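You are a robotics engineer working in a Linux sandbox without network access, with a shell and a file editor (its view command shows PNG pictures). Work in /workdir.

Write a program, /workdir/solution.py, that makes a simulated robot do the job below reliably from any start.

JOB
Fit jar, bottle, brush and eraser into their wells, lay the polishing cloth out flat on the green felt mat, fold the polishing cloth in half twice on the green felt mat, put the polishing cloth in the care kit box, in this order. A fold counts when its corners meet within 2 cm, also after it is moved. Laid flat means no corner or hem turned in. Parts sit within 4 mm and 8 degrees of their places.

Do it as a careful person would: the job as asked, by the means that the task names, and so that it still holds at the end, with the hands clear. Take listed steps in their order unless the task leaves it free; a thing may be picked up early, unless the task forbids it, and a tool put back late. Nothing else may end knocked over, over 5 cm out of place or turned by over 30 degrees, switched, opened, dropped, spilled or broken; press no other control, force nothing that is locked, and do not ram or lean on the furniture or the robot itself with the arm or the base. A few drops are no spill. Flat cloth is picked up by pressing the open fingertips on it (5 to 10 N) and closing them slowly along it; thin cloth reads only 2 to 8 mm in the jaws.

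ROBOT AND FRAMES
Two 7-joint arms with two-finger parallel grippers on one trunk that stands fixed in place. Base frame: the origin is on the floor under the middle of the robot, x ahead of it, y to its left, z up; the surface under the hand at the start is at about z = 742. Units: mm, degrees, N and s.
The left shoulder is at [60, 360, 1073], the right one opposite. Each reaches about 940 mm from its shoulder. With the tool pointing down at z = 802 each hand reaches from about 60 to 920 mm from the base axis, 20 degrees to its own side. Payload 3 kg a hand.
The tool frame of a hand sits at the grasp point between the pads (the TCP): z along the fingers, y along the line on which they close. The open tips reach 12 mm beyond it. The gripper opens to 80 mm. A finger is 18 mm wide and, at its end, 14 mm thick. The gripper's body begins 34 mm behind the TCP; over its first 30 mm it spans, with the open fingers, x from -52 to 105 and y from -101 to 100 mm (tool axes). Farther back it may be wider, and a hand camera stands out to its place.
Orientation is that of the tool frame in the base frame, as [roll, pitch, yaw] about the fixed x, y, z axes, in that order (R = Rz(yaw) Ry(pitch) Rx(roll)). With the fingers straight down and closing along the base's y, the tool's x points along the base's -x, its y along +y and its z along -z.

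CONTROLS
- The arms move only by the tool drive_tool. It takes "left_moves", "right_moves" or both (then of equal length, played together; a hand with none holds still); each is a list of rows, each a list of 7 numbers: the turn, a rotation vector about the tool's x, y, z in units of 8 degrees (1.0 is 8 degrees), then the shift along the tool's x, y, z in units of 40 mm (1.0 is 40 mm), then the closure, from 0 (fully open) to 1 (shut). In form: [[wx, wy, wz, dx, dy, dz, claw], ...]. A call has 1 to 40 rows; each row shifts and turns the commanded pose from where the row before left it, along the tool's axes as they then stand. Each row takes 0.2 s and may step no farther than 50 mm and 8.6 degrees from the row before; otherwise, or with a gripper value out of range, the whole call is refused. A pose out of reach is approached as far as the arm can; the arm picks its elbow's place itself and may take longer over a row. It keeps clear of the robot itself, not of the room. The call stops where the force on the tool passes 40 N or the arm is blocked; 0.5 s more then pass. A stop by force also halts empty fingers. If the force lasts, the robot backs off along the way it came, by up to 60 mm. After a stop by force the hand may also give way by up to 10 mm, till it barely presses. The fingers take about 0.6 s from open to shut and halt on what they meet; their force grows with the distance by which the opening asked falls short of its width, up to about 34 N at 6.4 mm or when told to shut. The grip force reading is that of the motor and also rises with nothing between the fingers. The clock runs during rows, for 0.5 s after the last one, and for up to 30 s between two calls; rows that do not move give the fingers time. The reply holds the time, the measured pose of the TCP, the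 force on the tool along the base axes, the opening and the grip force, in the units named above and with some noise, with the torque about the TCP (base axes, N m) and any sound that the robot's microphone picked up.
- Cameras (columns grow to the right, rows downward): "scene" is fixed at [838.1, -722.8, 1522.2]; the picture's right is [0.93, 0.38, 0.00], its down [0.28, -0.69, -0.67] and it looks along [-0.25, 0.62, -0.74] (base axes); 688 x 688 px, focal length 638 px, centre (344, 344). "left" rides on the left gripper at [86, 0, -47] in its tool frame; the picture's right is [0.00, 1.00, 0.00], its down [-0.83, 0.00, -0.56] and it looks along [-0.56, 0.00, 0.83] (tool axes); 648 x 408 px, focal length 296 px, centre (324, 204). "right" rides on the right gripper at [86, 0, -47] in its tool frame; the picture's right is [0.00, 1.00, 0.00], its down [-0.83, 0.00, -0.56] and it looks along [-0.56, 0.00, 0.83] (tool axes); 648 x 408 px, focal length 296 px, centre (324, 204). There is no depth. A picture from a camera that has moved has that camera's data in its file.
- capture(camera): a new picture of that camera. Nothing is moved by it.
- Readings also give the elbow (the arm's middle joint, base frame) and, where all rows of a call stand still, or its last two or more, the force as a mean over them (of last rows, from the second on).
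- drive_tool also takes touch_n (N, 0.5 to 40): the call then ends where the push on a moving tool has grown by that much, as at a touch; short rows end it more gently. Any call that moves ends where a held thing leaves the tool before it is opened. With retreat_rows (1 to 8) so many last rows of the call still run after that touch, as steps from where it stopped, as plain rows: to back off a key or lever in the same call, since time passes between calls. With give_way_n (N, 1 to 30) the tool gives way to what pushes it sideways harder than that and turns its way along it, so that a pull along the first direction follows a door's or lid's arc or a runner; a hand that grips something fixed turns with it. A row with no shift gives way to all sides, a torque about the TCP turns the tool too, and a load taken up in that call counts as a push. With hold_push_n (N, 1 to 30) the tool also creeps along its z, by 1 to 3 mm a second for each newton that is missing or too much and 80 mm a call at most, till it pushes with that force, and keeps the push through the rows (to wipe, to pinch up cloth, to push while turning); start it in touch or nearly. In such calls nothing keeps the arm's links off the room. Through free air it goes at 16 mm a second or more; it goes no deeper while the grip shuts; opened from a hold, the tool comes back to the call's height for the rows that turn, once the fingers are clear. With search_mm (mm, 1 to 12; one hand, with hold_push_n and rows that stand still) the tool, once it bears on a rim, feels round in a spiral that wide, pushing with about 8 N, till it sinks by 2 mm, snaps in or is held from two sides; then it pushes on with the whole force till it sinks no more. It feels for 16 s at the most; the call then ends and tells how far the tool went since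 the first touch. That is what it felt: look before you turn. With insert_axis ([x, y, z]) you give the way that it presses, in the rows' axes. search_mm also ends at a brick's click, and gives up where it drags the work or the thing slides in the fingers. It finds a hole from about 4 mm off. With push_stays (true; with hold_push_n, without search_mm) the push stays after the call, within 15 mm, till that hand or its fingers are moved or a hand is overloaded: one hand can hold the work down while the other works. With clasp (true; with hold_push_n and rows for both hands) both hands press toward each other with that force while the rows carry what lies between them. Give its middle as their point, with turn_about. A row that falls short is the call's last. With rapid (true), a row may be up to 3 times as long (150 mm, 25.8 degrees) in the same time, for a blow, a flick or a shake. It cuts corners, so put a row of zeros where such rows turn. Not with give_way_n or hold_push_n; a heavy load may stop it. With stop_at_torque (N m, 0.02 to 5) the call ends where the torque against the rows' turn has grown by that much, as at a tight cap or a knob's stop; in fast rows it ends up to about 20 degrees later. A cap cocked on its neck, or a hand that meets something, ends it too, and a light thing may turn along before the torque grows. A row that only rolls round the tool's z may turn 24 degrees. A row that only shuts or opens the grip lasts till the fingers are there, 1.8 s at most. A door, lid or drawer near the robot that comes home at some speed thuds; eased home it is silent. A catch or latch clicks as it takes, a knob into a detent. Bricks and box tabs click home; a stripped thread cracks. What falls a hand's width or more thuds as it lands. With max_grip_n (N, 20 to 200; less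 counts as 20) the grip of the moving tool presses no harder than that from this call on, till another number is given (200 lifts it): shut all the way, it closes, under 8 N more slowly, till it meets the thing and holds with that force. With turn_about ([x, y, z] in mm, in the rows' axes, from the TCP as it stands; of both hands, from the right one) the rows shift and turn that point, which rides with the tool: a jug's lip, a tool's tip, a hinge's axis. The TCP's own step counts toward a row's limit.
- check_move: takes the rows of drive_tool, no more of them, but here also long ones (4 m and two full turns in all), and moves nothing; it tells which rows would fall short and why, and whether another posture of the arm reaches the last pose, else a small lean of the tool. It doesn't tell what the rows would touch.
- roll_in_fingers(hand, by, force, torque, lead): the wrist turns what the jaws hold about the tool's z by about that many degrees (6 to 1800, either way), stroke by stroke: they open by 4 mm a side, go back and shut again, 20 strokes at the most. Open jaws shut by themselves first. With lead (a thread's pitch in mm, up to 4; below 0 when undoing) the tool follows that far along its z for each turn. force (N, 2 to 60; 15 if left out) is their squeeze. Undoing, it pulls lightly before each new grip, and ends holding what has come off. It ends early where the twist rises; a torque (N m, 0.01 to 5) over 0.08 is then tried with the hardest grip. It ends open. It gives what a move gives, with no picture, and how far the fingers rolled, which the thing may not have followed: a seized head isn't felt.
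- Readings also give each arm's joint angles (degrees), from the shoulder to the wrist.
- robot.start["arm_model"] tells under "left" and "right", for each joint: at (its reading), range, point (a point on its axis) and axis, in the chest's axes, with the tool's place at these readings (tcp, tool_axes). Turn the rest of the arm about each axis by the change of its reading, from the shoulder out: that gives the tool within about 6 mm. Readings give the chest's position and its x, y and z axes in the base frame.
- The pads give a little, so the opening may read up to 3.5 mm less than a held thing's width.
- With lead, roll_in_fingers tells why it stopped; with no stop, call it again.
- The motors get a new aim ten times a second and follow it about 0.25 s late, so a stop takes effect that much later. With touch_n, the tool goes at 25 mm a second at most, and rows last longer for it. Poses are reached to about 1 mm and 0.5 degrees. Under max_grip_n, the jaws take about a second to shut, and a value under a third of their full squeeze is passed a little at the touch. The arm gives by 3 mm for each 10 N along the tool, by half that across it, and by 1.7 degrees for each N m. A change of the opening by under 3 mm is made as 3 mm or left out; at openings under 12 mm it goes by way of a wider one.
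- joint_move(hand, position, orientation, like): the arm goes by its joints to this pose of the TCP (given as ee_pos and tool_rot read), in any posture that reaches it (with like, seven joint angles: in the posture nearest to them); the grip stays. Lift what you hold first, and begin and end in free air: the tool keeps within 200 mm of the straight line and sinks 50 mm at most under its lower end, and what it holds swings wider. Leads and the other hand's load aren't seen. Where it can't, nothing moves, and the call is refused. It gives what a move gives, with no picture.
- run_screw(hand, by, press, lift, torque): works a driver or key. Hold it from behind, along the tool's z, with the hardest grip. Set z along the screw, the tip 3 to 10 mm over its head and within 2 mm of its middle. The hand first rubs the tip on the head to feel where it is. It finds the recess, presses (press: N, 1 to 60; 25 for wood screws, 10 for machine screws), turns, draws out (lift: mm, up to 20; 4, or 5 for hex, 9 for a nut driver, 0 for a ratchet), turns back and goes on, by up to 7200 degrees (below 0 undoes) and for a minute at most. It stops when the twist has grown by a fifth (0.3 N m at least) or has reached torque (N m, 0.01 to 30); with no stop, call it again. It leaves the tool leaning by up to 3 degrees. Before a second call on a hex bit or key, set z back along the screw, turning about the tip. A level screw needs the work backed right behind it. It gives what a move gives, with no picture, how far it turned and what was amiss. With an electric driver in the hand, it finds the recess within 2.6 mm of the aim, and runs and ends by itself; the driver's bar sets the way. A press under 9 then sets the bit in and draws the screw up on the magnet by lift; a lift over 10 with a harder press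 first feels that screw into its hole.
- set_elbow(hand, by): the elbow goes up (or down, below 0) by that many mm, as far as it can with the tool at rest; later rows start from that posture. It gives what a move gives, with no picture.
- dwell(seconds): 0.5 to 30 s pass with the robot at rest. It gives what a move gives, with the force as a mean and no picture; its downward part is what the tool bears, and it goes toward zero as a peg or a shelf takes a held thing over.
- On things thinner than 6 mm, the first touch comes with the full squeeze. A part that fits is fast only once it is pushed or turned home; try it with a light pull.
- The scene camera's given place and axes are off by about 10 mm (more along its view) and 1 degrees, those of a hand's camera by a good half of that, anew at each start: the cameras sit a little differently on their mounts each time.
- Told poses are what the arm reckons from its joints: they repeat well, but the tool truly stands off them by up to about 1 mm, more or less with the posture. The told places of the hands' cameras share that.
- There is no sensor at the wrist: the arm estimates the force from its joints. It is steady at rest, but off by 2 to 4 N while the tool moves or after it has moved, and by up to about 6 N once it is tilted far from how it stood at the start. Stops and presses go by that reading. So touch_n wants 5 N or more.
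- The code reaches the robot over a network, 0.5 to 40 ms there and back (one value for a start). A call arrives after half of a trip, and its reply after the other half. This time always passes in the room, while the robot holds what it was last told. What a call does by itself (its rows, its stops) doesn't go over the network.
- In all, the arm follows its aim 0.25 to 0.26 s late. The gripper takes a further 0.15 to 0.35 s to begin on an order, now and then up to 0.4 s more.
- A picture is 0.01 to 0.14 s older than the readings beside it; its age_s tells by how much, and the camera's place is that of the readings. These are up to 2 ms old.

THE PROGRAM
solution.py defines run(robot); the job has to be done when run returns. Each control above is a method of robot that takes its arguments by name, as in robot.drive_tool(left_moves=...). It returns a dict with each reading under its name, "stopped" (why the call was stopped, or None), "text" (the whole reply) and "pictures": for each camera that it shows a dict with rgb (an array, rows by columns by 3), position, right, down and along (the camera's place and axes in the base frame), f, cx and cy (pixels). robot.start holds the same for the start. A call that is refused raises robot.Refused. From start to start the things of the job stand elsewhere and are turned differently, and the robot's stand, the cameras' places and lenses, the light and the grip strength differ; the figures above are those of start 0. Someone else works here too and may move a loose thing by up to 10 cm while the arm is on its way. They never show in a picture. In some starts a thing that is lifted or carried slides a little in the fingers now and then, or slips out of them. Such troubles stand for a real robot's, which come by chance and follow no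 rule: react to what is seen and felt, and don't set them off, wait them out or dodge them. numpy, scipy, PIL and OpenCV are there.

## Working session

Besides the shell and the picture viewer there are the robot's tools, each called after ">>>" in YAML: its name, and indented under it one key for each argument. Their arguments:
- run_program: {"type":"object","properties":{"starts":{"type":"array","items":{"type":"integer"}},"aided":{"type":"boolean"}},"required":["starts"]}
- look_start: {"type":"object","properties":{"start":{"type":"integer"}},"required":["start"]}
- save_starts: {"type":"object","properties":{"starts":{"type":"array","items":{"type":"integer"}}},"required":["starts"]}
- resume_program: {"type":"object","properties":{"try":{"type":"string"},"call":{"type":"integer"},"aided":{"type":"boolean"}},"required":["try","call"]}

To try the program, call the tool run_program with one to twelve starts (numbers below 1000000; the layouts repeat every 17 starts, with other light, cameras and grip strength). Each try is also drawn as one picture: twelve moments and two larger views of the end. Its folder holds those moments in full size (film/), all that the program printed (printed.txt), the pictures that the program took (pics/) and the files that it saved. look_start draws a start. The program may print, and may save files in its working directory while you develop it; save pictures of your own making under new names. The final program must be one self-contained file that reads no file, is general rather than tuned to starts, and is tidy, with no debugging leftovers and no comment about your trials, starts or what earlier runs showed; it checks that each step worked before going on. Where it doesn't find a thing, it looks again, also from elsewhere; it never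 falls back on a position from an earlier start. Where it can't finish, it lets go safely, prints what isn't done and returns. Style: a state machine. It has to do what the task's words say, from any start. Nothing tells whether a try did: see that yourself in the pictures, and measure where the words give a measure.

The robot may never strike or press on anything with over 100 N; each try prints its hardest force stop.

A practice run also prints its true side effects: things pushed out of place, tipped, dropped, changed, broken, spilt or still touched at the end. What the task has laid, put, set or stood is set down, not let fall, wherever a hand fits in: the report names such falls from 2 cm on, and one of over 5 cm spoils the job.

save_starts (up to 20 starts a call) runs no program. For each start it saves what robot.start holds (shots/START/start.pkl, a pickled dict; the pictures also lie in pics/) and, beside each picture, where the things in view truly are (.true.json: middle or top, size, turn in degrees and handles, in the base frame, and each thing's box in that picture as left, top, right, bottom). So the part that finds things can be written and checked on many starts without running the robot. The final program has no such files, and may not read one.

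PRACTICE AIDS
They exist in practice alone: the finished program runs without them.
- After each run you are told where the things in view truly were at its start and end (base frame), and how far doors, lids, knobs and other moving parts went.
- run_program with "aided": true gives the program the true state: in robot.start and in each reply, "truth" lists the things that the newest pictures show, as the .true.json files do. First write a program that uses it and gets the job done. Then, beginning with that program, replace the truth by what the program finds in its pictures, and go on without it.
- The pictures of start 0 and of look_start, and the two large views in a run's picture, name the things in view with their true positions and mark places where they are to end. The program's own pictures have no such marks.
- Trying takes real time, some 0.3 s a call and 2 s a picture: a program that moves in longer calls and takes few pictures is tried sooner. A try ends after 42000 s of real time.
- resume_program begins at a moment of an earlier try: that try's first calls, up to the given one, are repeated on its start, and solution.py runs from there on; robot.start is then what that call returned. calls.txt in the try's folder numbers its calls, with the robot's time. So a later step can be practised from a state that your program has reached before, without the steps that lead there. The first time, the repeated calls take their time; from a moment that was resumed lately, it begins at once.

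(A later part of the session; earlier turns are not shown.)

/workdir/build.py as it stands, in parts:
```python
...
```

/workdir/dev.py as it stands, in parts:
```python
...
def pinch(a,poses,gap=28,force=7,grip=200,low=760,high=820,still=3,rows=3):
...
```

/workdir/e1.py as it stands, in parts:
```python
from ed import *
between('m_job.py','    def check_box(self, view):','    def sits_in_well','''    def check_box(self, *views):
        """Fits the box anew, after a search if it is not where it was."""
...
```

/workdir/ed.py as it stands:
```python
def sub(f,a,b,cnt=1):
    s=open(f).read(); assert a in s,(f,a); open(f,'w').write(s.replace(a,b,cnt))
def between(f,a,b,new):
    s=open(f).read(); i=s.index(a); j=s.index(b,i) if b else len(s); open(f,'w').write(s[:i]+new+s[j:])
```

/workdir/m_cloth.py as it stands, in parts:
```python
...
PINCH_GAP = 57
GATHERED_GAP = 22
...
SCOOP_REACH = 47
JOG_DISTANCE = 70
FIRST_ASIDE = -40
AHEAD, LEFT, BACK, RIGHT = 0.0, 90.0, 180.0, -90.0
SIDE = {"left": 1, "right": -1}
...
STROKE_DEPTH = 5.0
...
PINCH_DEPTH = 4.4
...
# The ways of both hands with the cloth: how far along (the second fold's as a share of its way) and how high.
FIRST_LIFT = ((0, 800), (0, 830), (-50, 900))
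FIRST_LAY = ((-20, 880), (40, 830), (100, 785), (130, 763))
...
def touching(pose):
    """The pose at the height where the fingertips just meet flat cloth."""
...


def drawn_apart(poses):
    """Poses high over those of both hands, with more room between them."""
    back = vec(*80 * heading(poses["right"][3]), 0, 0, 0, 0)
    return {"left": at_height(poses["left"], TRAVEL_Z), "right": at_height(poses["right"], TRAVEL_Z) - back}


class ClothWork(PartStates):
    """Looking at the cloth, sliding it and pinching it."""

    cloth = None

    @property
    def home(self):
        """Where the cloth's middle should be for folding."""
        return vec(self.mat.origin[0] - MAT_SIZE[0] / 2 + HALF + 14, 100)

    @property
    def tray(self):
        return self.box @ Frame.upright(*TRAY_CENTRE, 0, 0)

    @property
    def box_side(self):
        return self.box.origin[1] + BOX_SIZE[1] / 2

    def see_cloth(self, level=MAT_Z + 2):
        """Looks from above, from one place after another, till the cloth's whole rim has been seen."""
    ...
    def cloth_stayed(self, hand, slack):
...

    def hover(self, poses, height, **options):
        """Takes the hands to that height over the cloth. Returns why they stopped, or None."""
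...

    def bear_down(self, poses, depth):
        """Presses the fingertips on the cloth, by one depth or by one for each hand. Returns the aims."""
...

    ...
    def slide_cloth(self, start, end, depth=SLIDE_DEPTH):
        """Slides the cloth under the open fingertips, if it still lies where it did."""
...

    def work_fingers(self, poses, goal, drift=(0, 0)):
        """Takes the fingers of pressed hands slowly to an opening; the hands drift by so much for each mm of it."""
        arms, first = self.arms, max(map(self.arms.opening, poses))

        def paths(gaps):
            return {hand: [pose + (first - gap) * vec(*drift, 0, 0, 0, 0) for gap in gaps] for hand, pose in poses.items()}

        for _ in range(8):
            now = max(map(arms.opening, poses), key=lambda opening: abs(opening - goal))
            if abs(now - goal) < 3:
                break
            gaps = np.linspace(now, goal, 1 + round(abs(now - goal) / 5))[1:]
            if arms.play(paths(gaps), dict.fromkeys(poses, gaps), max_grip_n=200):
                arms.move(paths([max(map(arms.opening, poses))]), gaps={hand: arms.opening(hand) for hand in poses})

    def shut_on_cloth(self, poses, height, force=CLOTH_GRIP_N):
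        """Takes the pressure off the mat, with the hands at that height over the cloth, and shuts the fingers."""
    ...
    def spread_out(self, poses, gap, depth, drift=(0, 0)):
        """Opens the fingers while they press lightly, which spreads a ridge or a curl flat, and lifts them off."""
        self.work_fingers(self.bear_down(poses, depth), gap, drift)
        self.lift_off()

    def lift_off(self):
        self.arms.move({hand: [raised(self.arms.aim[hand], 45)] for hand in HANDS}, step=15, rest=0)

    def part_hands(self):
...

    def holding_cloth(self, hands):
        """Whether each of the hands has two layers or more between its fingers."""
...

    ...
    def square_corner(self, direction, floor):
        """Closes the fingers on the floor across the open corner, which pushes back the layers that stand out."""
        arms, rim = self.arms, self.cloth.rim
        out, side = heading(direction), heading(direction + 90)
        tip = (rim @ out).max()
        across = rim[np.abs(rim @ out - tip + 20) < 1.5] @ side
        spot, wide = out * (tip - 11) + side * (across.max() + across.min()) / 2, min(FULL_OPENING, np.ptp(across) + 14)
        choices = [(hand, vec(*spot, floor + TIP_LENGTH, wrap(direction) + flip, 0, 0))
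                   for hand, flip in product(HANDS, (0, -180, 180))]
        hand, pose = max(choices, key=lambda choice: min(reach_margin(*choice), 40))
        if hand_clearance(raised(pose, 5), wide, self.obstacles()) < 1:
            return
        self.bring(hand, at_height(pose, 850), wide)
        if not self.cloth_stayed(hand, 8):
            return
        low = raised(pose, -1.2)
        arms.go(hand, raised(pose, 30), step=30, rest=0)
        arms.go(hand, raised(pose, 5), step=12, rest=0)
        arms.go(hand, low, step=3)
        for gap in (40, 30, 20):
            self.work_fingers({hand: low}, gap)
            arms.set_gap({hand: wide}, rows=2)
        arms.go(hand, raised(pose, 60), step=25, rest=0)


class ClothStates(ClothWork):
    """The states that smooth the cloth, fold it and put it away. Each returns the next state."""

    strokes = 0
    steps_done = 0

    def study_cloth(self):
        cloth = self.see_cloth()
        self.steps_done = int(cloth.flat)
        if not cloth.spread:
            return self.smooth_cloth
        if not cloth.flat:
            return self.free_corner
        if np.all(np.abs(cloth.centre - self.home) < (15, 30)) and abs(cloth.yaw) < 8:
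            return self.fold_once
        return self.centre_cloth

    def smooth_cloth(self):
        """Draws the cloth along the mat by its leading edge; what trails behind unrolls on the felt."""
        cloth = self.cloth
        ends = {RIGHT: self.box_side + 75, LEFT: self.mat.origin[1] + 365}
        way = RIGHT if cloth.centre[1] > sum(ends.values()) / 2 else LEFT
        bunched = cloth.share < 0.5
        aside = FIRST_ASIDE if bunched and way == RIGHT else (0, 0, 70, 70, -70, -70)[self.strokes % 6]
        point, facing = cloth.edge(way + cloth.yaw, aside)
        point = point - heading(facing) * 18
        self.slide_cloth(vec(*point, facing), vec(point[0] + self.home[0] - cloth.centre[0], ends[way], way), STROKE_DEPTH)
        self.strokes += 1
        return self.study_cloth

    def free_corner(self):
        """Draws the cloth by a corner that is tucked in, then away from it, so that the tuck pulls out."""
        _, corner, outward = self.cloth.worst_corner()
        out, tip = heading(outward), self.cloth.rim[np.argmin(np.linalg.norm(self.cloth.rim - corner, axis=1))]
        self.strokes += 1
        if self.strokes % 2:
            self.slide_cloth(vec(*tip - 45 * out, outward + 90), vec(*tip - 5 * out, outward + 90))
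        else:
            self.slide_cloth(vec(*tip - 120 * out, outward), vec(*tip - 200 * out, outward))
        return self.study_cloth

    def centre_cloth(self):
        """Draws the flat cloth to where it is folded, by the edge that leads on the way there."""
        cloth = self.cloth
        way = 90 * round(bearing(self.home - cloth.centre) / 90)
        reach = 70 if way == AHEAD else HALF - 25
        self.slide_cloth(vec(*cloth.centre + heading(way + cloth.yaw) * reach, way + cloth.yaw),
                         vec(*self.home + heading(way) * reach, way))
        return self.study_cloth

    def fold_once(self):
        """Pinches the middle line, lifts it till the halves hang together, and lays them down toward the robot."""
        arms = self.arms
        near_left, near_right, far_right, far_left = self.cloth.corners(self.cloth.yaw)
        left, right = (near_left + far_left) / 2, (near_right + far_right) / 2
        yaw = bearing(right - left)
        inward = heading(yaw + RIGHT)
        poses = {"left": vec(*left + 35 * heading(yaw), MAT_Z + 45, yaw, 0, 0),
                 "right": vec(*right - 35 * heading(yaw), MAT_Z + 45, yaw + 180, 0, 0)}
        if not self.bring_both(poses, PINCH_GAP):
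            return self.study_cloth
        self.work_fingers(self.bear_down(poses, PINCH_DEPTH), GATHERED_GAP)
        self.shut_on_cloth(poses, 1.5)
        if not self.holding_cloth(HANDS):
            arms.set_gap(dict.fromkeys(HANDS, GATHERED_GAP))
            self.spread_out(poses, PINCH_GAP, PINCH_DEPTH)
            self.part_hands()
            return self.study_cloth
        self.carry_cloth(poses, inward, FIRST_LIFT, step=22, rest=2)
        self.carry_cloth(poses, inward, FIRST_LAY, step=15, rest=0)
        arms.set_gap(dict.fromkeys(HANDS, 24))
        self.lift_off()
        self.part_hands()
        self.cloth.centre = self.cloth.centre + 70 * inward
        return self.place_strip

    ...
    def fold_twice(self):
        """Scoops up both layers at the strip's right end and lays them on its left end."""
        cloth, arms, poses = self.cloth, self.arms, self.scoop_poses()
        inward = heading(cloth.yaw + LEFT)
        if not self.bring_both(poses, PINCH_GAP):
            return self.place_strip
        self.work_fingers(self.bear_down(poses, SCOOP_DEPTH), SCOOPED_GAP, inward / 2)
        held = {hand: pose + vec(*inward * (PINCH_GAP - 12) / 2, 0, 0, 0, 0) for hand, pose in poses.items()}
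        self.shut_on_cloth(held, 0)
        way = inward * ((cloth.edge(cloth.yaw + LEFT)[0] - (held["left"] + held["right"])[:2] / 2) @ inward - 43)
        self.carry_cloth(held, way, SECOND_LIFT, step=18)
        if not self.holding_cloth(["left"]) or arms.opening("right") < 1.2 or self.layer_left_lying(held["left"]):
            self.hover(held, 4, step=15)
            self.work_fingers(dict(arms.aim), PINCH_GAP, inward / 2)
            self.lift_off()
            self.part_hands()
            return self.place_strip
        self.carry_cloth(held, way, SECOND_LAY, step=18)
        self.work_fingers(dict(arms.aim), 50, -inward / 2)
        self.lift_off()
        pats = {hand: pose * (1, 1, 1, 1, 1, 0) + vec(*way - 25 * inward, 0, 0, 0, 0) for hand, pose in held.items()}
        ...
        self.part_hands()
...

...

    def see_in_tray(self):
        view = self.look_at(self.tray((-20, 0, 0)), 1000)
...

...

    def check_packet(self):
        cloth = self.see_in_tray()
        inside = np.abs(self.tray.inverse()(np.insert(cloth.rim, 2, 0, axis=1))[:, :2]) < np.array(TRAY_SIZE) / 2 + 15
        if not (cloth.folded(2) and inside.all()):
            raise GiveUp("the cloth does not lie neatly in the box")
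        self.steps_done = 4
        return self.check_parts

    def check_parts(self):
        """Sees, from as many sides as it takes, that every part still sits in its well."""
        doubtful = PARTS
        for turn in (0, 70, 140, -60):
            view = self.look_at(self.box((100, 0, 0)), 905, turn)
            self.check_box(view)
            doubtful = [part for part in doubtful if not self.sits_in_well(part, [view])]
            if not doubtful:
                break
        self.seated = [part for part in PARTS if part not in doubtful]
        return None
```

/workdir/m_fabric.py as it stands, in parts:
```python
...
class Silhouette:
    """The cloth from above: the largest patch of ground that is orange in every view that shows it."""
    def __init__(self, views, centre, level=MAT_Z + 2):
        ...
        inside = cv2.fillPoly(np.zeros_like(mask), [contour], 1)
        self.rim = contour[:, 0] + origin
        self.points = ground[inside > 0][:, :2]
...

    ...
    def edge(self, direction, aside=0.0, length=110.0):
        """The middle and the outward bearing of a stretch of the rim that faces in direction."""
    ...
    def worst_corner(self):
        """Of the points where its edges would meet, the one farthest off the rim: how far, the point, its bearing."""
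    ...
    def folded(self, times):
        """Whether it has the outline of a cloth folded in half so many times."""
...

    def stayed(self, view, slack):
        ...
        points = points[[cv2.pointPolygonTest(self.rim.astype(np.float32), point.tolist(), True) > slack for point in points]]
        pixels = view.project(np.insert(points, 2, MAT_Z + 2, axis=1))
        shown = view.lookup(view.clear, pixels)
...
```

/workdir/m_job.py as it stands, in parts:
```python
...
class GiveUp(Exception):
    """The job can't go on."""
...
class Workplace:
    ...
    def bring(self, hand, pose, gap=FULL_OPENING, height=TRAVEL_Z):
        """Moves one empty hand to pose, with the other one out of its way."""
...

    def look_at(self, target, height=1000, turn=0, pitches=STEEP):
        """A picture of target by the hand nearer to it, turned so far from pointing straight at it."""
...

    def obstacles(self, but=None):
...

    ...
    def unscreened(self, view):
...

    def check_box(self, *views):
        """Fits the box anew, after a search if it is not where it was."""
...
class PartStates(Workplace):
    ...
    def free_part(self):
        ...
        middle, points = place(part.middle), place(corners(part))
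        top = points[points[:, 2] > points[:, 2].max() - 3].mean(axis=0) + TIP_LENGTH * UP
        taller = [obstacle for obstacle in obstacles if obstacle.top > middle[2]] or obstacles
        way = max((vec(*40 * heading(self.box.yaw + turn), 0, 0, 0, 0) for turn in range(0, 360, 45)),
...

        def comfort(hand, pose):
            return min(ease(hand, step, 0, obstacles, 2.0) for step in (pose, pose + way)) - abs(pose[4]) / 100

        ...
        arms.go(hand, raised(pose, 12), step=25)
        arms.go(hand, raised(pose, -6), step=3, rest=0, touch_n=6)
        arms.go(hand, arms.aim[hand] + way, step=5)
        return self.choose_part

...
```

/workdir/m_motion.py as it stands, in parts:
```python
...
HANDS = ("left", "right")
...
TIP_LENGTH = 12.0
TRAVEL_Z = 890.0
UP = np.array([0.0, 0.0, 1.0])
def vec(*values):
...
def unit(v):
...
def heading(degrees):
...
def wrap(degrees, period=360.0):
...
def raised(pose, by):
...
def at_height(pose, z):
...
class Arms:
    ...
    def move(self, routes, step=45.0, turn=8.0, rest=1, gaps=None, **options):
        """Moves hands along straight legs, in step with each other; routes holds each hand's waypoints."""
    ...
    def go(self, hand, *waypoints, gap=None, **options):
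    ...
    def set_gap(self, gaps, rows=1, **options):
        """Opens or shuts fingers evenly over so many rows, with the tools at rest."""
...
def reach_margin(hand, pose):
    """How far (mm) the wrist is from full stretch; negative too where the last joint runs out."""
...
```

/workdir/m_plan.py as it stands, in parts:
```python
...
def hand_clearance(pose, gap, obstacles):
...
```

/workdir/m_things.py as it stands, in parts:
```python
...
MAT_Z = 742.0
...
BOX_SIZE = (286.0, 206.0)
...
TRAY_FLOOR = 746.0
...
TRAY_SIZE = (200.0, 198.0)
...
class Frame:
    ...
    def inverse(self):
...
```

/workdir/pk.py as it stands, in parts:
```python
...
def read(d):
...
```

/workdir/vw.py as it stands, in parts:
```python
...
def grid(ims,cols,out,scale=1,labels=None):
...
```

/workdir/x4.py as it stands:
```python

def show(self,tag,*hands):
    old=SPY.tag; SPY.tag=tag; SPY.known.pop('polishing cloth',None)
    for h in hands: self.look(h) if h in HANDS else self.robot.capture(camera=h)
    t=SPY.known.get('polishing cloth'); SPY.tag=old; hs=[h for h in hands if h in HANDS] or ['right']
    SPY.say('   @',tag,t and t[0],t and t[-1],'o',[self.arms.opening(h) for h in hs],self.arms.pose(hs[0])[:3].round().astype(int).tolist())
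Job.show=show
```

```bash
cd /workdir && cat > e2.py <<'E'
from ed import *
f='m_cloth.py'
between(f,'    def free_corner(self):','    def centre_cloth','''    def free_corner(self):
        """Lifts the cloth near a corner that is tucked in till the tuck drops open, and lays the corner down trailing."""
        _, corner, outward = self.cloth.worst_corner()
        hand, pose = handiest(corner - 100 * heading(outward), TRAVEL_Z, outward + 90)
        poses = {hand: pose}
        if reach_margin(hand, touching(pose)) < 0 or hand_clearance(raised(touching(pose), 5), PINCH_GAP, self.obstacles()) < 1:
            return self.smooth_cloth
        self.bring(hand, pose, PINCH_GAP)
        if self.cloth_stayed(hand, 13):
            self.hover(poses, 45, rest=0)
            if self.pinch(poses):
                self.carry_cloth(poses, heading(outward), CORNER_LIFT, step=15)
                self.spread_out(poses, PINCH_GAP, PINCH_DEPTH)
        return self.study_cloth

''')
sub(f,'''        if not cloth.flat:
            return self.free_corner
        if np.all(np.abs(cloth.centre - self.home) < (15, 30)) and abs(cloth.yaw) < 8:
            return self.fold_once
        return self.centre_cloth
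''','''        if np.any(np.abs(cloth.centre - self.home) > (15, 30)) or abs(cloth.yaw) > 8:
            return self.centre_cloth
        return self.fold_once if cloth.flat else self.free_corner
''')
sub(f,'''        self.work_fingers(self.bear_down(poses, PINCH_DEPTH), GATHERED_GAP)
        self.shut_on_cloth(poses, 1.5)
        if not self.holding_cloth(HANDS):
            arms.set_gap(dict.fromkeys(HANDS, GATHERED_GAP))
            self.spread_out(poses, PINCH_GAP, PINCH_DEPTH)
            self.part_hands()
''','''        if not self.pinch(poses):
            self.part_hands()
''')
sub(f,'''    def lift_off(self):''','''    def pinch(self, poses):
        """Gathers a ridge of cloth in each hand. Returns whether all hold one; if not, the cloth is spread again."""
        self.work_fingers(self.bear_down(poses, PINCH_DEPTH), GATHERED_GAP)
        self.shut_on_cloth(poses, 1.5)
        if self.holding_cloth(poses):
            return True
        self.spread_out(poses, PINCH_GAP, PINCH_DEPTH)
        return False

    def lift_off(self):''')
sub(f,'''        """Opens the fingers while they press lightly, which spreads a ridge or a curl flat, and lifts them off."""
''','''        """Opens the fingers while they press lightly, which spreads a ridge or a curl flat, and lifts them off."""
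        if self.arms.gap[next(iter(poses))] == 0:
            self.arms.set_gap(dict.fromkeys(poses, GATHERED_GAP))
''')
sub(f,'''        choices = [(hand, vec(*spot, floor + TIP_LENGTH, wrap(direction) + flip, 0, 0))
                   for hand, flip in product(HANDS, (0, -180, 180))]
        hand, pose = max(choices, key=lambda choice: min(reach_margin(*choice), 40))
''','''        hand, pose = handiest(spot, floor + TIP_LENGTH, direction)
''')
sub(f,'''def drawn_apart(poses):''','''def handiest(spot, z, yaw):
    """The hand and upright pose, at yaw or half a turn from it, that reach a spot with the most to spare."""
    choices = [(hand, vec(*spot, z, wrap(yaw) + flip, 0, 0)) for hand, flip in product(HANDS, (0, -180, 180))]
    return max(choices, key=lambda choice: min(reach_margin(*choice), 40))


def drawn_apart(poses):''')
sub(f,'''FIRST_LIFT = ''','''CORNER_LIFT = ((0, 800), (20, 850), (0, 810), (-35, 775), (-60, 760), (0, 760))
FIRST_LIFT = ''')
between(f,'    def see_in_tray(self):','    def check_parts','''    def check_packet(self):
        """Sees whether the folded cloth lies in the tray, with its open corner in the tray's corner."""
        view = self.look_at(self.tray((-20, 0, 0)), 1000)
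        self.check_box(view)
        cloth = Silhouette([self.unscreened(view)], self.mat.origin, TRAY_FLOOR + 6)
        rim = self.tray.inverse()(np.insert(cloth.rim, 2, 0, axis=1))[:, :2]
        if not cloth.found or np.abs(rim.mean(axis=0)).max() > TRAY_SIZE[0] / 2:
            return self.place_packet
        self.cloth = cloth
        if self.jogs < 2 and np.linalg.norm(rim - TRAY_CORNER, axis=1).min() > 12:
            return self.jog_packet
        if not cloth.folded(2) or np.any(np.abs(rim) > np.abs(TRAY_CORNER) + 15):
            raise GiveUp("the cloth does not lie neatly in the box")
        self.steps_done = 4
        return self.check_parts

    def jog_packet(self):
        """Slides the folded cloth into a corner of the tray, whose walls push back the layers that stand out."""
        arms, cloth = self.arms, self.cloth
        goal = self.tray((*TRAY_CORNER - JOG_DISTANCE * np.sign(TRAY_CORNER), 0))[:2]
        first, last = (vec(*middle + 20 * heading(yaw - 45), TRAY_FLOOR + TIP_LENGTH + 3, yaw - 45, 0, 0)
                       for middle, yaw in ((cloth.centre, cloth.yaw), (goal, self.box.yaw)))
        self.bring("right", at_height(first, TRAVEL_Z), 60)
        if self.cloth_stayed("right", 25):
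            arms.go("right", raised(first, 12), step=25, rest=0)
            arms.go("right", first, step=4)
            arms.go("right", last, step=8, rest=2)
            arms.go("right", raised(last, 15), raised(last, 60), step=15, rest=0)
            self.jogs += 1
        return self.check_packet

''')
sub(f,'''step=15)
        return self.jog_packet''','''step=15)
        return self.check_packet''')
sub(f,'''    strokes = 0
''','''    strokes = 0
    jogs = 0
''')
sub(f,'JOG_DISTANCE = 70\n','JOG_DISTANCE = 70\nTRAY_CORNER = vec(-TRAY_SIZE[0], TRAY_SIZE[1]) / 2\n')
sub('m_fabric.py','        self.rim = contour','        self.level = level\n        self.rim = contour')
sub('m_fabric.py','np.insert(points, 2, MAT_Z + 2, axis=1)','np.insert(points, 2, self.level, axis=1)')
f='m_job.py'
sub(f,'''        top = points[points[:, 2] > points[:, 2].max() - 3].mean(axis=0) + TIP_LENGTH * UP
''','')
sub(f,'''
        def comfort(hand, pose):''','''        top = points[points[:, 2] > points[:, 2].max() - 3].mean(axis=0) + TIP_LENGTH * UP - 0.3 * way[:3]

        def comfort(hand, pose):''')
sub(f,'''        arms.go(hand, raised(pose, -6), step=3, rest=0, touch_n=6)
        arms.go(hand, arms.aim[hand] + way, step=5)''','''        arms.go(hand, raised(pose, -10), step=3, rest=0, touch_n=6)
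        arms.go(hand, raised(arms.aim[hand], -2), raised(arms.aim[hand], -2) + way, step=5)''')
E
python3 e2.py && cat > x14.py <<'E'

_carry=ClothWork.carry_cloth
def carry_cloth(self,poses,way,rows,**k):
    if rows is CORNER_LIFT:
        for r in rows: _carry(self,poses,way,[r],**k); self.show('c%d'%r[1],next(iter(poses)),'scene')
    else: _carry(self,poses,way,rows,**k)
ClothWork.carry_cloth=carry_cloth
E
STOP=fold_once EXTRA="x4.py x14.py" python3 build.py dev 098_start127 study_cloth; grep -n "after call 13\|after call 14" runs/098_start127/trace.txt; ls runs/098_start127/ | grep snap | sort -t_ -k3 | sed -n 20,40p; grep "^#148 \|^#147 \|^#146 " runs/098_start127/trace.txt | cut -c1-100; head -5 runs/098_start127/calls.txt
```

```text
1937 lines
284:== smooth_cloth  (after call 134)
296:== study_cloth  (after call 142)
310:== free_corner  (after call 148)
snap_116.3_020_insert_part.pkl
snap_125.5_021_let_go.pkl
snap_128.3_022_choose_part.pkl
snap_128.3_023_study_cloth.pkl
snap_134.8_024_smooth_cloth.pkl
snap_146.5_025_study_cloth.pkl
snap_155.7_026_smooth_cloth.pkl
snap_171.7_027_study_cloth.pkl
snap_179.2_028_smooth_cloth.pkl
snap_188.2_029_study_cloth.pkl
snap_195.4_030_free_corner.pkl
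snap_223.8_031_study_cloth.pkl
snap_231.9_032_smooth_cloth.pkl
snap_245.1_033_study_cloth.pkl
snap_260.5_034_smooth_cloth.pkl
snap_274.5_035_study_cloth.pkl
snap_281.7_036_free_corner.pkl
snap_312.2_037_study_cloth.pkl
snap_320.3_038_smooth_cloth.pkl
snap_332.6_039_study_cloth.pkl
snap_339.5_040_smooth_cloth.pkl
#146 t=193.4 real 0 n=1   | l [717.7, 197.9, 1030.4] [-179.8, -20.0, 172.7] F[1.9, -1.5, -0.2] o80.0
#147 t=195.4 real 1 n=7   | l [744.4, 198.1, 1029.8] [179.9, -10.3, 132.9] F[0.2, -0.4, -0.8] o80.0 
#148 pic 36 left study_cloth
1 1.3 s drive_tool
2 2.8 s drive_tool
3 2.8 s capture
4 2.8 s capture
5 3.6 s drive_tool
```

>>> resume_program:
  try: "098_start127"
  call: 148
  aided: true

```text
start 127: the program ran to its end; ended at 466 s after 237 calls; force stops 0; side effects: none; picture: runs/103_start127/film.png
truly, at the start (base frame, mm): shoe cream jar middle [708.0, 9.0, 763.0], turned -91.0 degrees; sole wash bottle middle [650.0, 120.0, 788.0], turned -131.0 degrees; polish brush middle [580.0, 39.0, 760.0], turned 120.0 degrees; suede eraser middle [791.0, -45.0, 758.0], turned 76.0 degrees; polishing cloth middle [785.0, 337.0, 753.0], its own corners [[663.0, 399.0, 744.0], [617.0, 274.0, 743.0], [902.0, 307.0, 743.0], [945.0, 411.0, 750.0]], 39% lying open; green felt mat top [760.0, 35.0, 742.0], turned 90.0 degrees; care kit box top [666.0, -270.0, 746.0], turned -90.0 degrees; care kit box middle [705.0, -270.0, 755.0], turned -90.0 degrees
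truly, at the end (base frame, mm): shoe cream jar middle [808.0, -204.0, 771.0], turned -91.0 degrees; sole wash bottle middle [807.0, -262.0, 796.0], turned -131.0 degrees; polish brush middle [822.0, -328.0, 768.0], turned 90.0 degrees; suede eraser middle [785.0, -328.0, 766.0], turned 90.0 degrees; polishing cloth middle [714.0, 104.0, 743.0], its own corners [[567.0, 258.0, 744.0], [563.0, -40.0, 743.0], [862.0, -50.0, 743.0], [864.0, 257.0, 743.0]], 100% lying open; green felt mat top [760.0, 35.0, 742.0], turned 90.0 degrees; care kit box top [666.0, -270.0, 746.0], turned -90.0 degrees; care kit box middle [705.0, -270.0, 755.0], turned -90.0 degrees
centre_cloth free_corner free_corner free_corner free_corner smooth_cloth smooth_cloth smooth_cloth centre_cloth free_corner smooth_cloth centre_cloth fold_once Not done: fold it once, fold it a second time, put it in the box.
```

```bash
cd /workdir && grep "cloth share\|^== \|   @" runs/103_start127/trace.txt | cut -c1-230 | grep -v study_cloth; python3 - <<'E'
from pk import read
L=read('103'); print([(i,l[0],l[1]) for i,l in enumerate(L)][:40])
E
```

```text
   > cloth share 1.006 yaw -4.4 [736. 193.] [[604, 358], [603, 58], [869, 33], [895, 335]] [300, 267, 303, 292, 419, 402] TRUE ([260, 267, 303, 292, 419, 371], (0.99, 753.0))
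== centre_cloth  (after call 6)
   > cloth share 1.012 yaw -1.2 [719. 102.] [[578, 260], [593, -43], [859, -51], [870, 253]] [303, 266, 304, 292, 419, 405] TRUE ([262, 268, 303, 291, 419, 372], (0.99, 753.0))
== free_corner  (after call 17)
   > cloth share 1.017 yaw -0.8 [716.  99.] [[573, 255], [590, -48], [859, -52], [867, 250]] [303, 269, 302, 294, 420, 407] TRUE ([263, 271, 302, 293, 420, 376], (1.0, 750.0))
== free_corner  (after call 36)
   > cloth share 1.017 yaw -0.2 [711.  94.] [[567, 250], [584, -53], [855, -55], [862, 246]] [303, 271, 301, 295, 419, 408] TRUE ([264, 271, 302, 293, 419, 377], (0.98, 749.0))
== free_corner  (after call 55)
   > cloth share 1.012 yaw 0.2 [704.  88.] [[557, 240], [583, -61], [850, -59], [851, 242]] [302, 267, 301, 294, 419, 405] TRUE ([261, 268, 301, 293, 419, 373], (1.0, 753.0))
== free_corner  (after call 74)
   @ c800 [[555, 237, 744], [613, 2, 743], [844, -65, 743], [848, 239, 743]] 798.0 o [1.7] [613, 10, 800]
   @ c850 [[515, 193, 741], [595, 19, 778], [804, -86, 743], [811, 217, 743]] 847.0 o [1.7] [599, -5, 850]
   @ c810 [[515, 193, 742], [607, 29, 743], [804, -86, 743], [811, 218, 743]] 807.0 o [1.7] [613, 10, 810]
   @ c775 [[515, 194, 742], [619, 21, 743], [804, -86, 743], [811, 218, 743]] 780.0 o [1.7] [638, 35, 775]
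   @ c760 [[515, 194, 742], [619, 23, 743], [799, -87, 750], [811, 218, 743]] 778.0 o [1.7] [656, 53, 760]
   @ c760 [[507, 182, 741], [595, -4, 743], [786, -96, 743], [795, 189, 743]] 774.0 o [1.7] [613, 10, 761]
   > cloth share 0.767 yaw 2.3 [663.  50.] [[497, 172], [569, -53], [786, -95], [784, 183]] [236, 221, 278, 287, 393, 319] TRUE ([206, 219, 278, 287, 394, 281], (0.75, 773.0))
== smooth_cloth  (after call 114)
   > cloth share 0.815 yaw -6.8 [699. 262.] [[546, 406], [581, 187], [791, 78], [843, 382]] [222, 237, 308, 298, 409, 327] TRUE ([208, 230, 308, 296, 408, 303], (0.81, 768.0))
== smooth_cloth  (after call 128)
   > cloth share 0.980 yaw 11.3 [675.  51.] [[497, 168], [588, -117], [836, -78], [792, 225]] [299, 251, 306, 300, 419, 398] TRUE ([285, 241, 306, 300, 420, 377], (0.97, 760.0))
== smooth_cloth  (after call 142)
   > cloth share 1.010 yaw 0.8 [690. 253.] [[535, 398], [563, 103], [836, 103], [834, 410]] [296, 273, 307, 299, 421, 409] TRUE ([282, 264, 306, 299, 422, 390], (0.97, 753.0))
== centre_cloth  (after call 153)
   > cloth share 1.019 yaw 0.0 [714. 102.] [[564, 255], [586, -46], [859, -50], [860, 257]] [302, 273, 307, 296, 424, 409] TRUE ([280, 267, 307, 297, 424, 388], (0.99, 753.0))
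== free_corner  (after call 167)
   @ c800 [[540, 229, 743], [597, -11, 743], [835, -69, 743], [839, 239, 743]] 804.0 o [2.3] [627, 25, 800]
   @ c850 [[507, 172, 741], [616, 1, 773], [786, -95, 743], [804, 211, 743]] 854.0 o [2.3] [613, 11, 850]
   @ c810 [[506, 173, 741], [627, 10, 743], [786, -95, 743], [804, 211, 743]] 814.0 o [2.3] [627, 25, 811]
   @ c775 [[506, 173, 742], [628, 10, 743], [786, -95, 743], [804, 211, 743]] 788.0 o [2.3] [652, 50, 775]
   @ c760 [[505, 175, 742], [628, 21, 743], [784, -95, 746], [805, 211, 743]] 783.0 o [2.3] [669, 67, 761]
   @ c760 [[503, 186, 741], [590, -20, 743], [788, -92, 743], [796, 196, 743]] 771.0 o [2.3] [628, 25, 760]
   > cloth share 0.731 yaw 3.4 [679.  70.] [[500, 181], [589, -25], [787, -94], [798, 196]] [224, 210, 290, 298, 397, 304] TRUE ([225, 209, 292, 297, 397, 305], (0.72, 780.0))
== smooth_cloth  (after call 207)
   > cloth share 1.018 yaw 2.7 [696. 262.] [[537, 405], [553, 107], [849, 119], [835, 425]] [298, 296, 306, 299, 423, 425] TRUE ([298, 296, 307, 299, 424, 425], (0.99, 754.0))
== centre_cloth  (after call 221)
   > cloth share 1.025 yaw -0.7 [716. 103.] [[567, 258], [562, -40], [862, -50], [864, 257]] [298, 300, 307, 297, 426, 424] TRUE ([298, 299, 307, 297, 426, 423], (1.0, 749.0))
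== fold_once  (after call 235)
[(0, 'study_cloth', 'left'), (1, 'study_cloth', 'left'), (2, 'centre_cloth', 'left'), (3, 'study_cloth', 'left'), (4, 'free_corner', 'left'), (5, 'study_cloth', 'left'), (6, 'free_corner', 'left'), (7, 'study_cloth', 'left'), (8, 'free_corner', 'left'), (9, 'study_cloth', 'left'), (10, 'free_corner', 'left'), (11, 'c800', 'left'), (12, 'c800', 'scene'), (13, 'c850', 'left'), (14, 'c850', 'scene'), (15, 'c810', 'left'), (16, 'c810', 'scene'), (17, 'c775', 'left'), (18, 'c775', 'scene'), (19, 'c760', 'left'), (20, 'c760', 'scene'), (21, 'c760', 'left'), (22, 'c760', 'scene'), (23, 'study_cloth', 'left'), (24, 'study_cloth', 'left'), (25, 'smooth_cloth', 'left'), (26, 'study_cloth', 'left'), (27, 'study_cloth', 'left'), (28, 'smooth_cloth', 'left'), (29, 'study_cloth', 'left'), (30, 'study_cloth', 'left'), (31, 'smooth_cloth', 'left'), (32, 'study_cloth', 'left'), (33, 'centre_cloth', 'left'), (34, 'study_cloth', 'left'), (35, 'study_cloth', 'left'), (36, 'free_corner', 'left'), (37, 'c800', 'left'), (38, 'c800', 'scene'), (39, 'c850', 'left')]
```

```bash
cd /workdir && python3 - <<'E'
from pk import read
from vw import grid
import cv2
L=read('103'); ims=[];lab=[]
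for i in (9,10,11,13,15,17,19,21,23,14,16,22):
    t,c,r=L[i]; im=r['pictures'][c]['rgb'][:,:,::-1]
    if c=='scene': im=cv2.resize(im[230:430,150:468],(648,408))
    ims.append(im); lab.append(f'{i} {t}')
grid(ims,3,'v/a.jpg',0.8,lab)
E
sed -n '/after call 17)/,/after call 36)/p' runs/103_start127/trace.txt | cut -c1-190 | grep -v truth
```

```text
== free_corner  (after call 17)
#18 t=215.1 real 1 n=1   | l [662.7, 122.1, 1029.2] [179.7, -10.0, 169.5] F[1.1, 0.7, 1.4] o80.0 g0
#19 t=216.8 real 1 n=6   | l [625.3, 26.1, 890.3] [-179.8, 0.1, 133.7] F[2.4, -0.2, 0.8] o56.9 g0
#20 pic 4 left free_corner
#21 t=217.9 real 1 n=2   | l [626.0, 25.6, 802.0] [-179.8, 0.1, 133.8] F[2.1, -0.3, -0.8] o56.9 g0
#22 t=219.1 real 1 n=3   | l [625.5, 25.7, 760.0] [-179.8, 0.1, 133.8] F[0.7, -1.8, 0.0] o56.9 g0
#23 t=220.4 real 4 n=4   | l [625.6, 25.6, 756.1] [-179.6, 0.1, 133.7] F[0.9, 0.6, 5.6] o56.9 g0
#24 t=223.6 real 8 n=7 {'max_grip_n': 200}  | l [625.9, 24.1, 756.3] [-179.8, 0.5, 133.8] F[0.1, -2.7, 6.1] o19.9 g1
#25 t=225.2 real 3 n=3   | l [625.6, 25.8, 758.6] [180.0, 0.4, 133.7] F[1.2, -0.9, 1.1] o22.9 g0
#26 t=226.9 real 2 n=1 {'max_grip_n': 20}  | l [625.7, 25.8, 758.6] [180.0, 0.4, 133.7] F[1.2, -0.9, 1.1] o0.0 g0
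#27 t=228.1 real 1 n=1   | l [625.7, 25.8, 758.6] [180.0, 0.4, 133.7] F[1.1, -1.0, 1.1] o22.1 g0
#28 t=228.8 real 1 n=1   | l [625.7, 25.8, 759.8] [180.0, 0.4, 133.7] F[0.7, -0.8, 1.1] o22.1 g0
#29 t=230.1 real 2 n=4   | l [626.1, 25.3, 755.7] [-179.9, 0.4, 133.7] F[-0.8, 0.0, 6.3] o22.1 g1
#30 t=232.8 real 6 n=7 {'max_grip_n': 200}  | l [626.2, 25.4, 756.2] [-179.8, 0.3, 133.7] F[1.0, -0.8, 0.9] o56.7 g0
#31 t=233.9 real 2 n=3   | l [625.7, 25.7, 797.2] [-179.8, 0.3, 133.7] F[0.6, 0.3, 0.0] o56.7 g0 | r [430.0, -440.3, 1045.7] [-179.9, -0.1, 180.0] F[0.2, 1.2, -0.1] o80.0 g0
   cpu 0.1
== study_cloth  (after call 31)
#32 t=234.6 real 0 n=1   | r [430.2, -440.4, 1045.8] [-179.9, -0.1, 180.0] F[0.3, 1.1, 0.4] o80.0 g0
#33 t=235.7 real 1 n=3   | r [430.0, -439.1, 999.9] [-179.9, -0.1, 180.0] F[1.2, 1.3, 0.6] o80.0 g0
#34 t=237.1 real 1 n=4   | l [625.6, 26.5, 890.7] [-179.8, 0.3, 133.7] F[1.6, 0.0, -0.7] o56.7 g0
#35 t=238.8 real 1 n=6   | l [654.9, 105.8, 1030.2] [180.0, -9.9, 168.7] F[1.5, 1.8, -0.1] o79.8 g0
#36 pic 5 left study_cloth
   > cloth share 1.017 yaw -0.8 [716.  99.] [[573, 255], [590, -48], [859, -52], [867, 250]] [303, 269, 302, 294, 420, 407] TRUE ([263, 271, 302, 293, 420, 376], (1.0, 750.0))
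   cpu 0.1
== free_corner  (after call 36)
```

View /workdir/v/a.jpg

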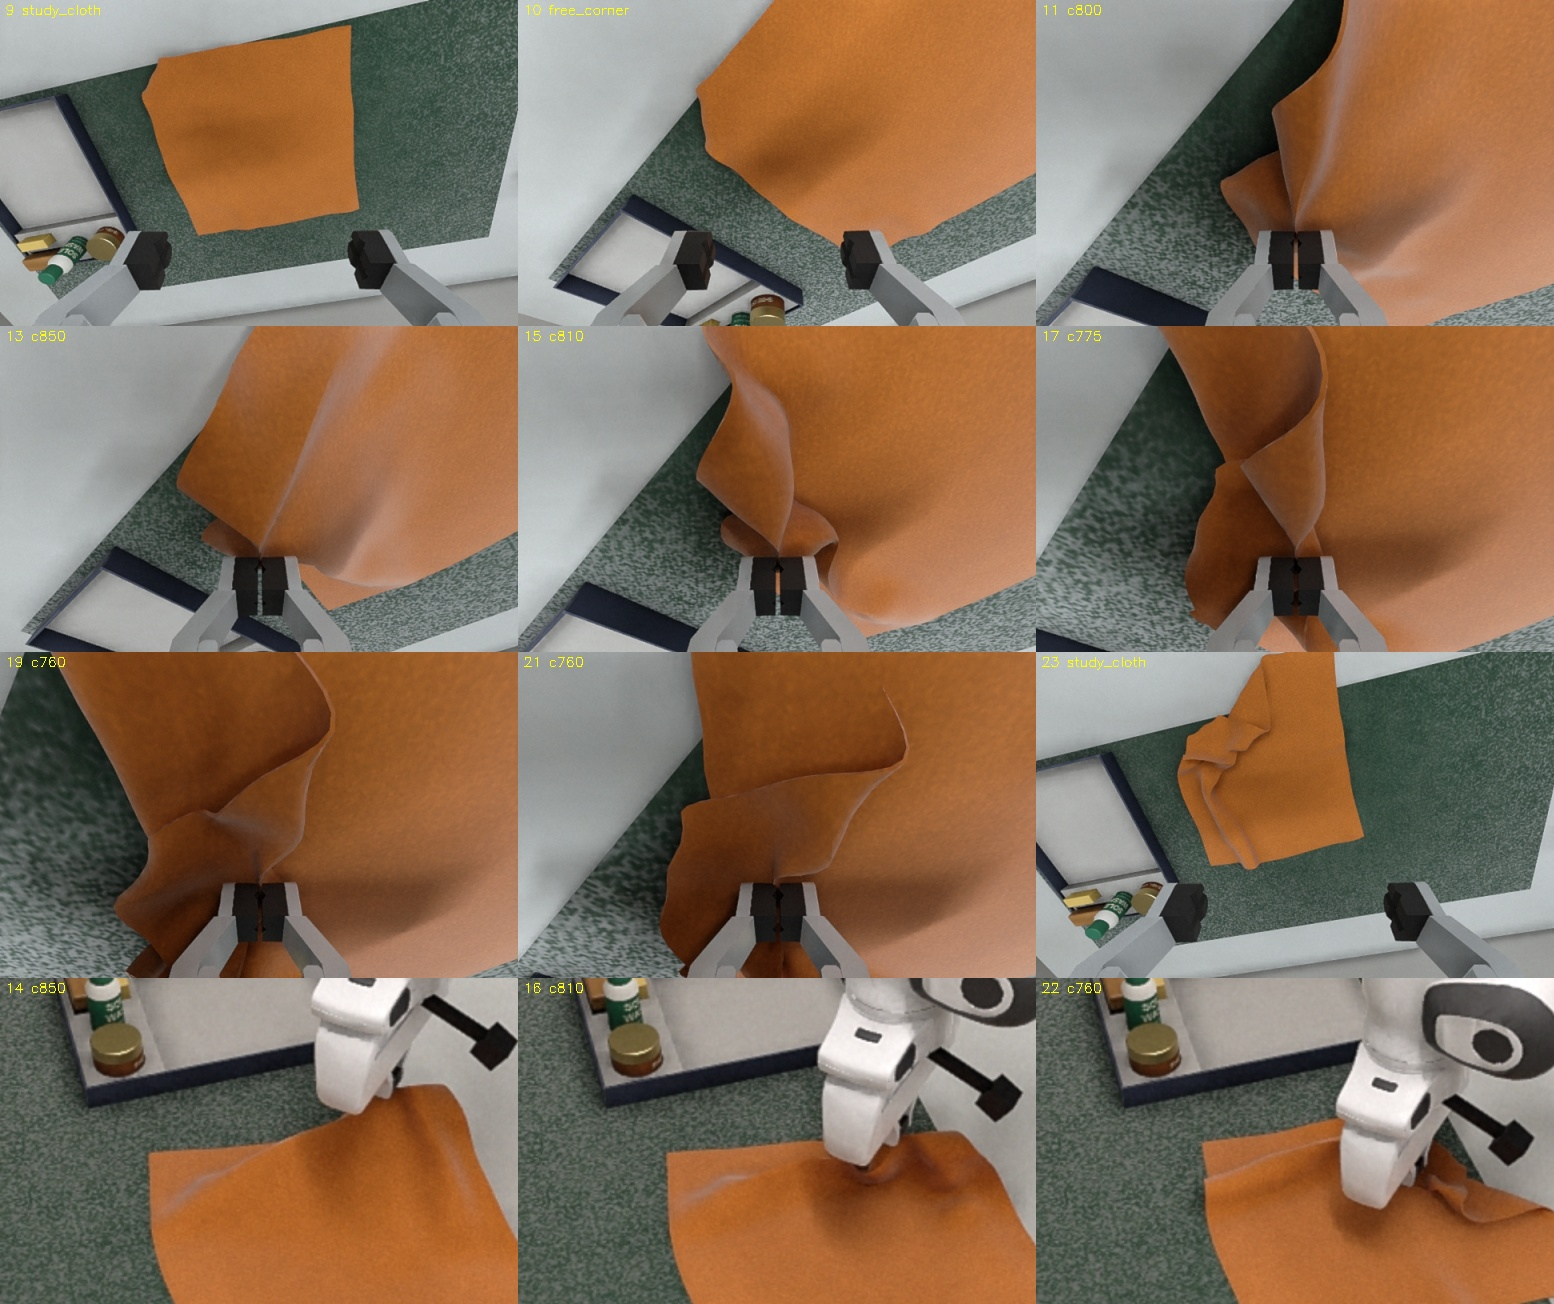

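```bash
cd /workdir && cat > e3.py <<'E'
from ed import *
f='m_cloth.py'
between(f,'    def smooth_cloth(self):','    def centre_cloth','''    def smooth_cloth(self):
        cloth = self.cloth
        way = RIGHT if cloth.centre[1] > sum(self.stroke_ends.values()) / 2 else LEFT
        bunched = cloth.share < 0.5
        self.stroke(way, BUNCH_ASIDE if bunched and way == RIGHT else (0, 0, 70, 70, -70, -70)[self.strokes % 6])
        self.strokes += 1
        return self.study_cloth

    def free_corner(self):
        """Lifts the cloth near a corner that is tucked in till the tuck drops open, and lays the corner down trailing."""
        cloth = self.cloth
        corner = cloth.worst_corner()[1]
        way = LEFT if corner[1] < cloth.centre[1] else RIGHT
        hand, pose = handiest(corner + 100 * unit(cloth.centre - corner), TRAVEL_Z, cloth.yaw)
        poses = {hand: pose}
        if reach_margin(hand, touching(pose)) < 0 or hand_clearance(raised(touching(pose), 5), PINCH_GAP, self.obstacles()) < 1:
            return self.smooth_cloth
        self.bring(hand, pose, PINCH_GAP)
        if self.cloth_stayed(hand, 13) and self.pinch(poses):
            self.carry_cloth(poses, heading(way), CORNER_LIFT, step=15)
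            self.arms.set_gap({hand: 40})
            self.see_cloth()
            self.stroke(way, 0)
        return self.study_cloth

''')
sub(f,'''    def work_fingers(''','''    def stroke(self, way, aside):
        """Draws the cloth along the mat by its leading edge; what trails behind unrolls on the felt."""
        cloth = self.cloth
        point, facing = cloth.edge(way + cloth.yaw, aside)
        point = point - heading(facing) * 18
        end = vec(point[0] + self.home[0] - cloth.centre[0], self.stroke_ends[way], way)
        self.slide_cloth(vec(*point, facing), end, STROKE_DEPTH)

    def work_fingers(''')
sub(f,'''    @property
    def box_side(self):
        return self.box.origin[1] + BOX_SIZE[1] / 2
''','''    @property
    def stroke_ends(self):
        """How far to the right and to the left the fingers can draw the cloth."""
        return {RIGHT: self.box.origin[1] + BOX_SIZE[1] / 2 + 75, LEFT: self.mat.origin[1] + 365}
''')
sub(f,'FIRST_ASIDE = -40','BUNCH_ASIDE = -40')
sub(f,'CORNER_LIFT = ((0, 800), (20, 850), (0, 810), (-35, 775), (-60, 760), (0, 760))','CORNER_LIFT = ((0, 800), (-10, 870), (10, 840), (60, 800), (100, 768))')
sub(f,'''        self.work_fingers(self.bear_down(poses, PINCH_DEPTH), GATHERED_GAP)
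        self.shut_on_cloth(poses, 1.5)
        if self.holding_cloth(poses):
            return True
''','''        self.work_fingers(self.bear_down(poses, PINCH_DEPTH), GATHERED_GAP)
        self.shut_on_cloth(poses, 1.5)
        if self.holding_cloth(poses):
            return True
        self.arms.set_gap(dict.fromkeys(poses, GATHERED_GAP))
''')
sub(f,'''        if self.arms.gap[next(iter(poses))] == 0:
            self.arms.set_gap(dict.fromkeys(poses, GATHERED_GAP))
''','')
sub(f,'''        self.work_fingers(self.bear_down(poses, depth), gap, drift)
        self.lift_off()''','''        self.work_fingers(self.bear_down(poses, depth), gap, drift)
        self.lift_off(poses)''')
sub(f,'''    def lift_off(self):
        self.arms.move({hand: [raised(self.arms.aim[hand], 45)] for hand in HANDS}''','''    def lift_off(self, hands=HANDS):
        self.arms.move({hand: [raised(self.arms.aim[hand], 45)] for hand in hands}''')
E
python3 e3.py; grep -n box_side m_*.py; STOP=fold_once EXTRA="x4.py x14.py" python3 build.py dev 098_start127 study_cloth
```

```text
1942 lines
```

>>> resume_program:
  try: "098_start127"
  call: 148
  aided: true

```text
start 127: the program ran to its end; ended at 410 s after 187 calls; force stops 0; side effects: none; picture: runs/104_start127/film.png
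truly, at the start (base frame, mm): shoe cream jar middle [708.0, 9.0, 763.0], turned -91.0 degrees; sole wash bottle middle [650.0, 120.0, 788.0], turned -131.0 degrees; polish brush middle [580.0, 39.0, 760.0], turned 120.0 degrees; suede eraser middle [791.0, -45.0, 758.0], turned 76.0 degrees; polishing cloth middle [785.0, 337.0, 753.0], its own corners [[663.0, 399.0, 744.0], [617.0, 274.0, 743.0], [902.0, 307.0, 743.0], [945.0, 411.0, 750.0]], 39% lying open; green felt mat top [760.0, 35.0, 742.0], turned 90.0 degrees; care kit box top [666.0, -270.0, 746.0], turned -90.0 degrees; care kit box middle [705.0, -270.0, 755.0], turned -90.0 degrees
truly, at the end (base frame, mm): shoe cream jar middle [808.0, -204.0, 771.0], turned -91.0 degrees; sole wash bottle middle [807.0, -262.0, 796.0], turned -131.0 degrees; polish brush middle [822.0, -328.0, 768.0], turned 90.0 degrees; suede eraser middle [785.0, -328.0, 766.0], turned 90.0 degrees; polishing cloth middle [743.0, 304.0, 749.0], its own corners [[577.0, 384.0, 743.0], [625.0, 290.0, 746.0], [818.0, 136.0, 743.0], [877.0, 424.0, 743.0]], 64% lying open; green felt mat top [760.0, 35.0, 742.0], turned 90.0 degrees; care kit box top [666.0, -270.0, 746.0], turned -90.0 degrees; number one cube middle [630.0, 590.0, 754.0], turned -96.0 degrees; harbour style block middle [692.0, 595.0, 754.0], turned -87.0 degrees; dune style block middle [630.0, 680.0, 754.0], turned -90.0 degrees; care kit box middle [705.0, -270.0, 755.0], turned -90.0 degrees
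centre_cloth free_corner smooth_cloth smooth_cloth smooth_cloth smooth_cloth smooth_cloth smooth_cloth centre_cloth free_corner smooth_cloth smooth_cloth smooth_cloth smooth_cloth Stopped: study_cloth does not succeed.
Not done: lay the cloth flat, fold it once, fold it a second time, put it in the box.
```

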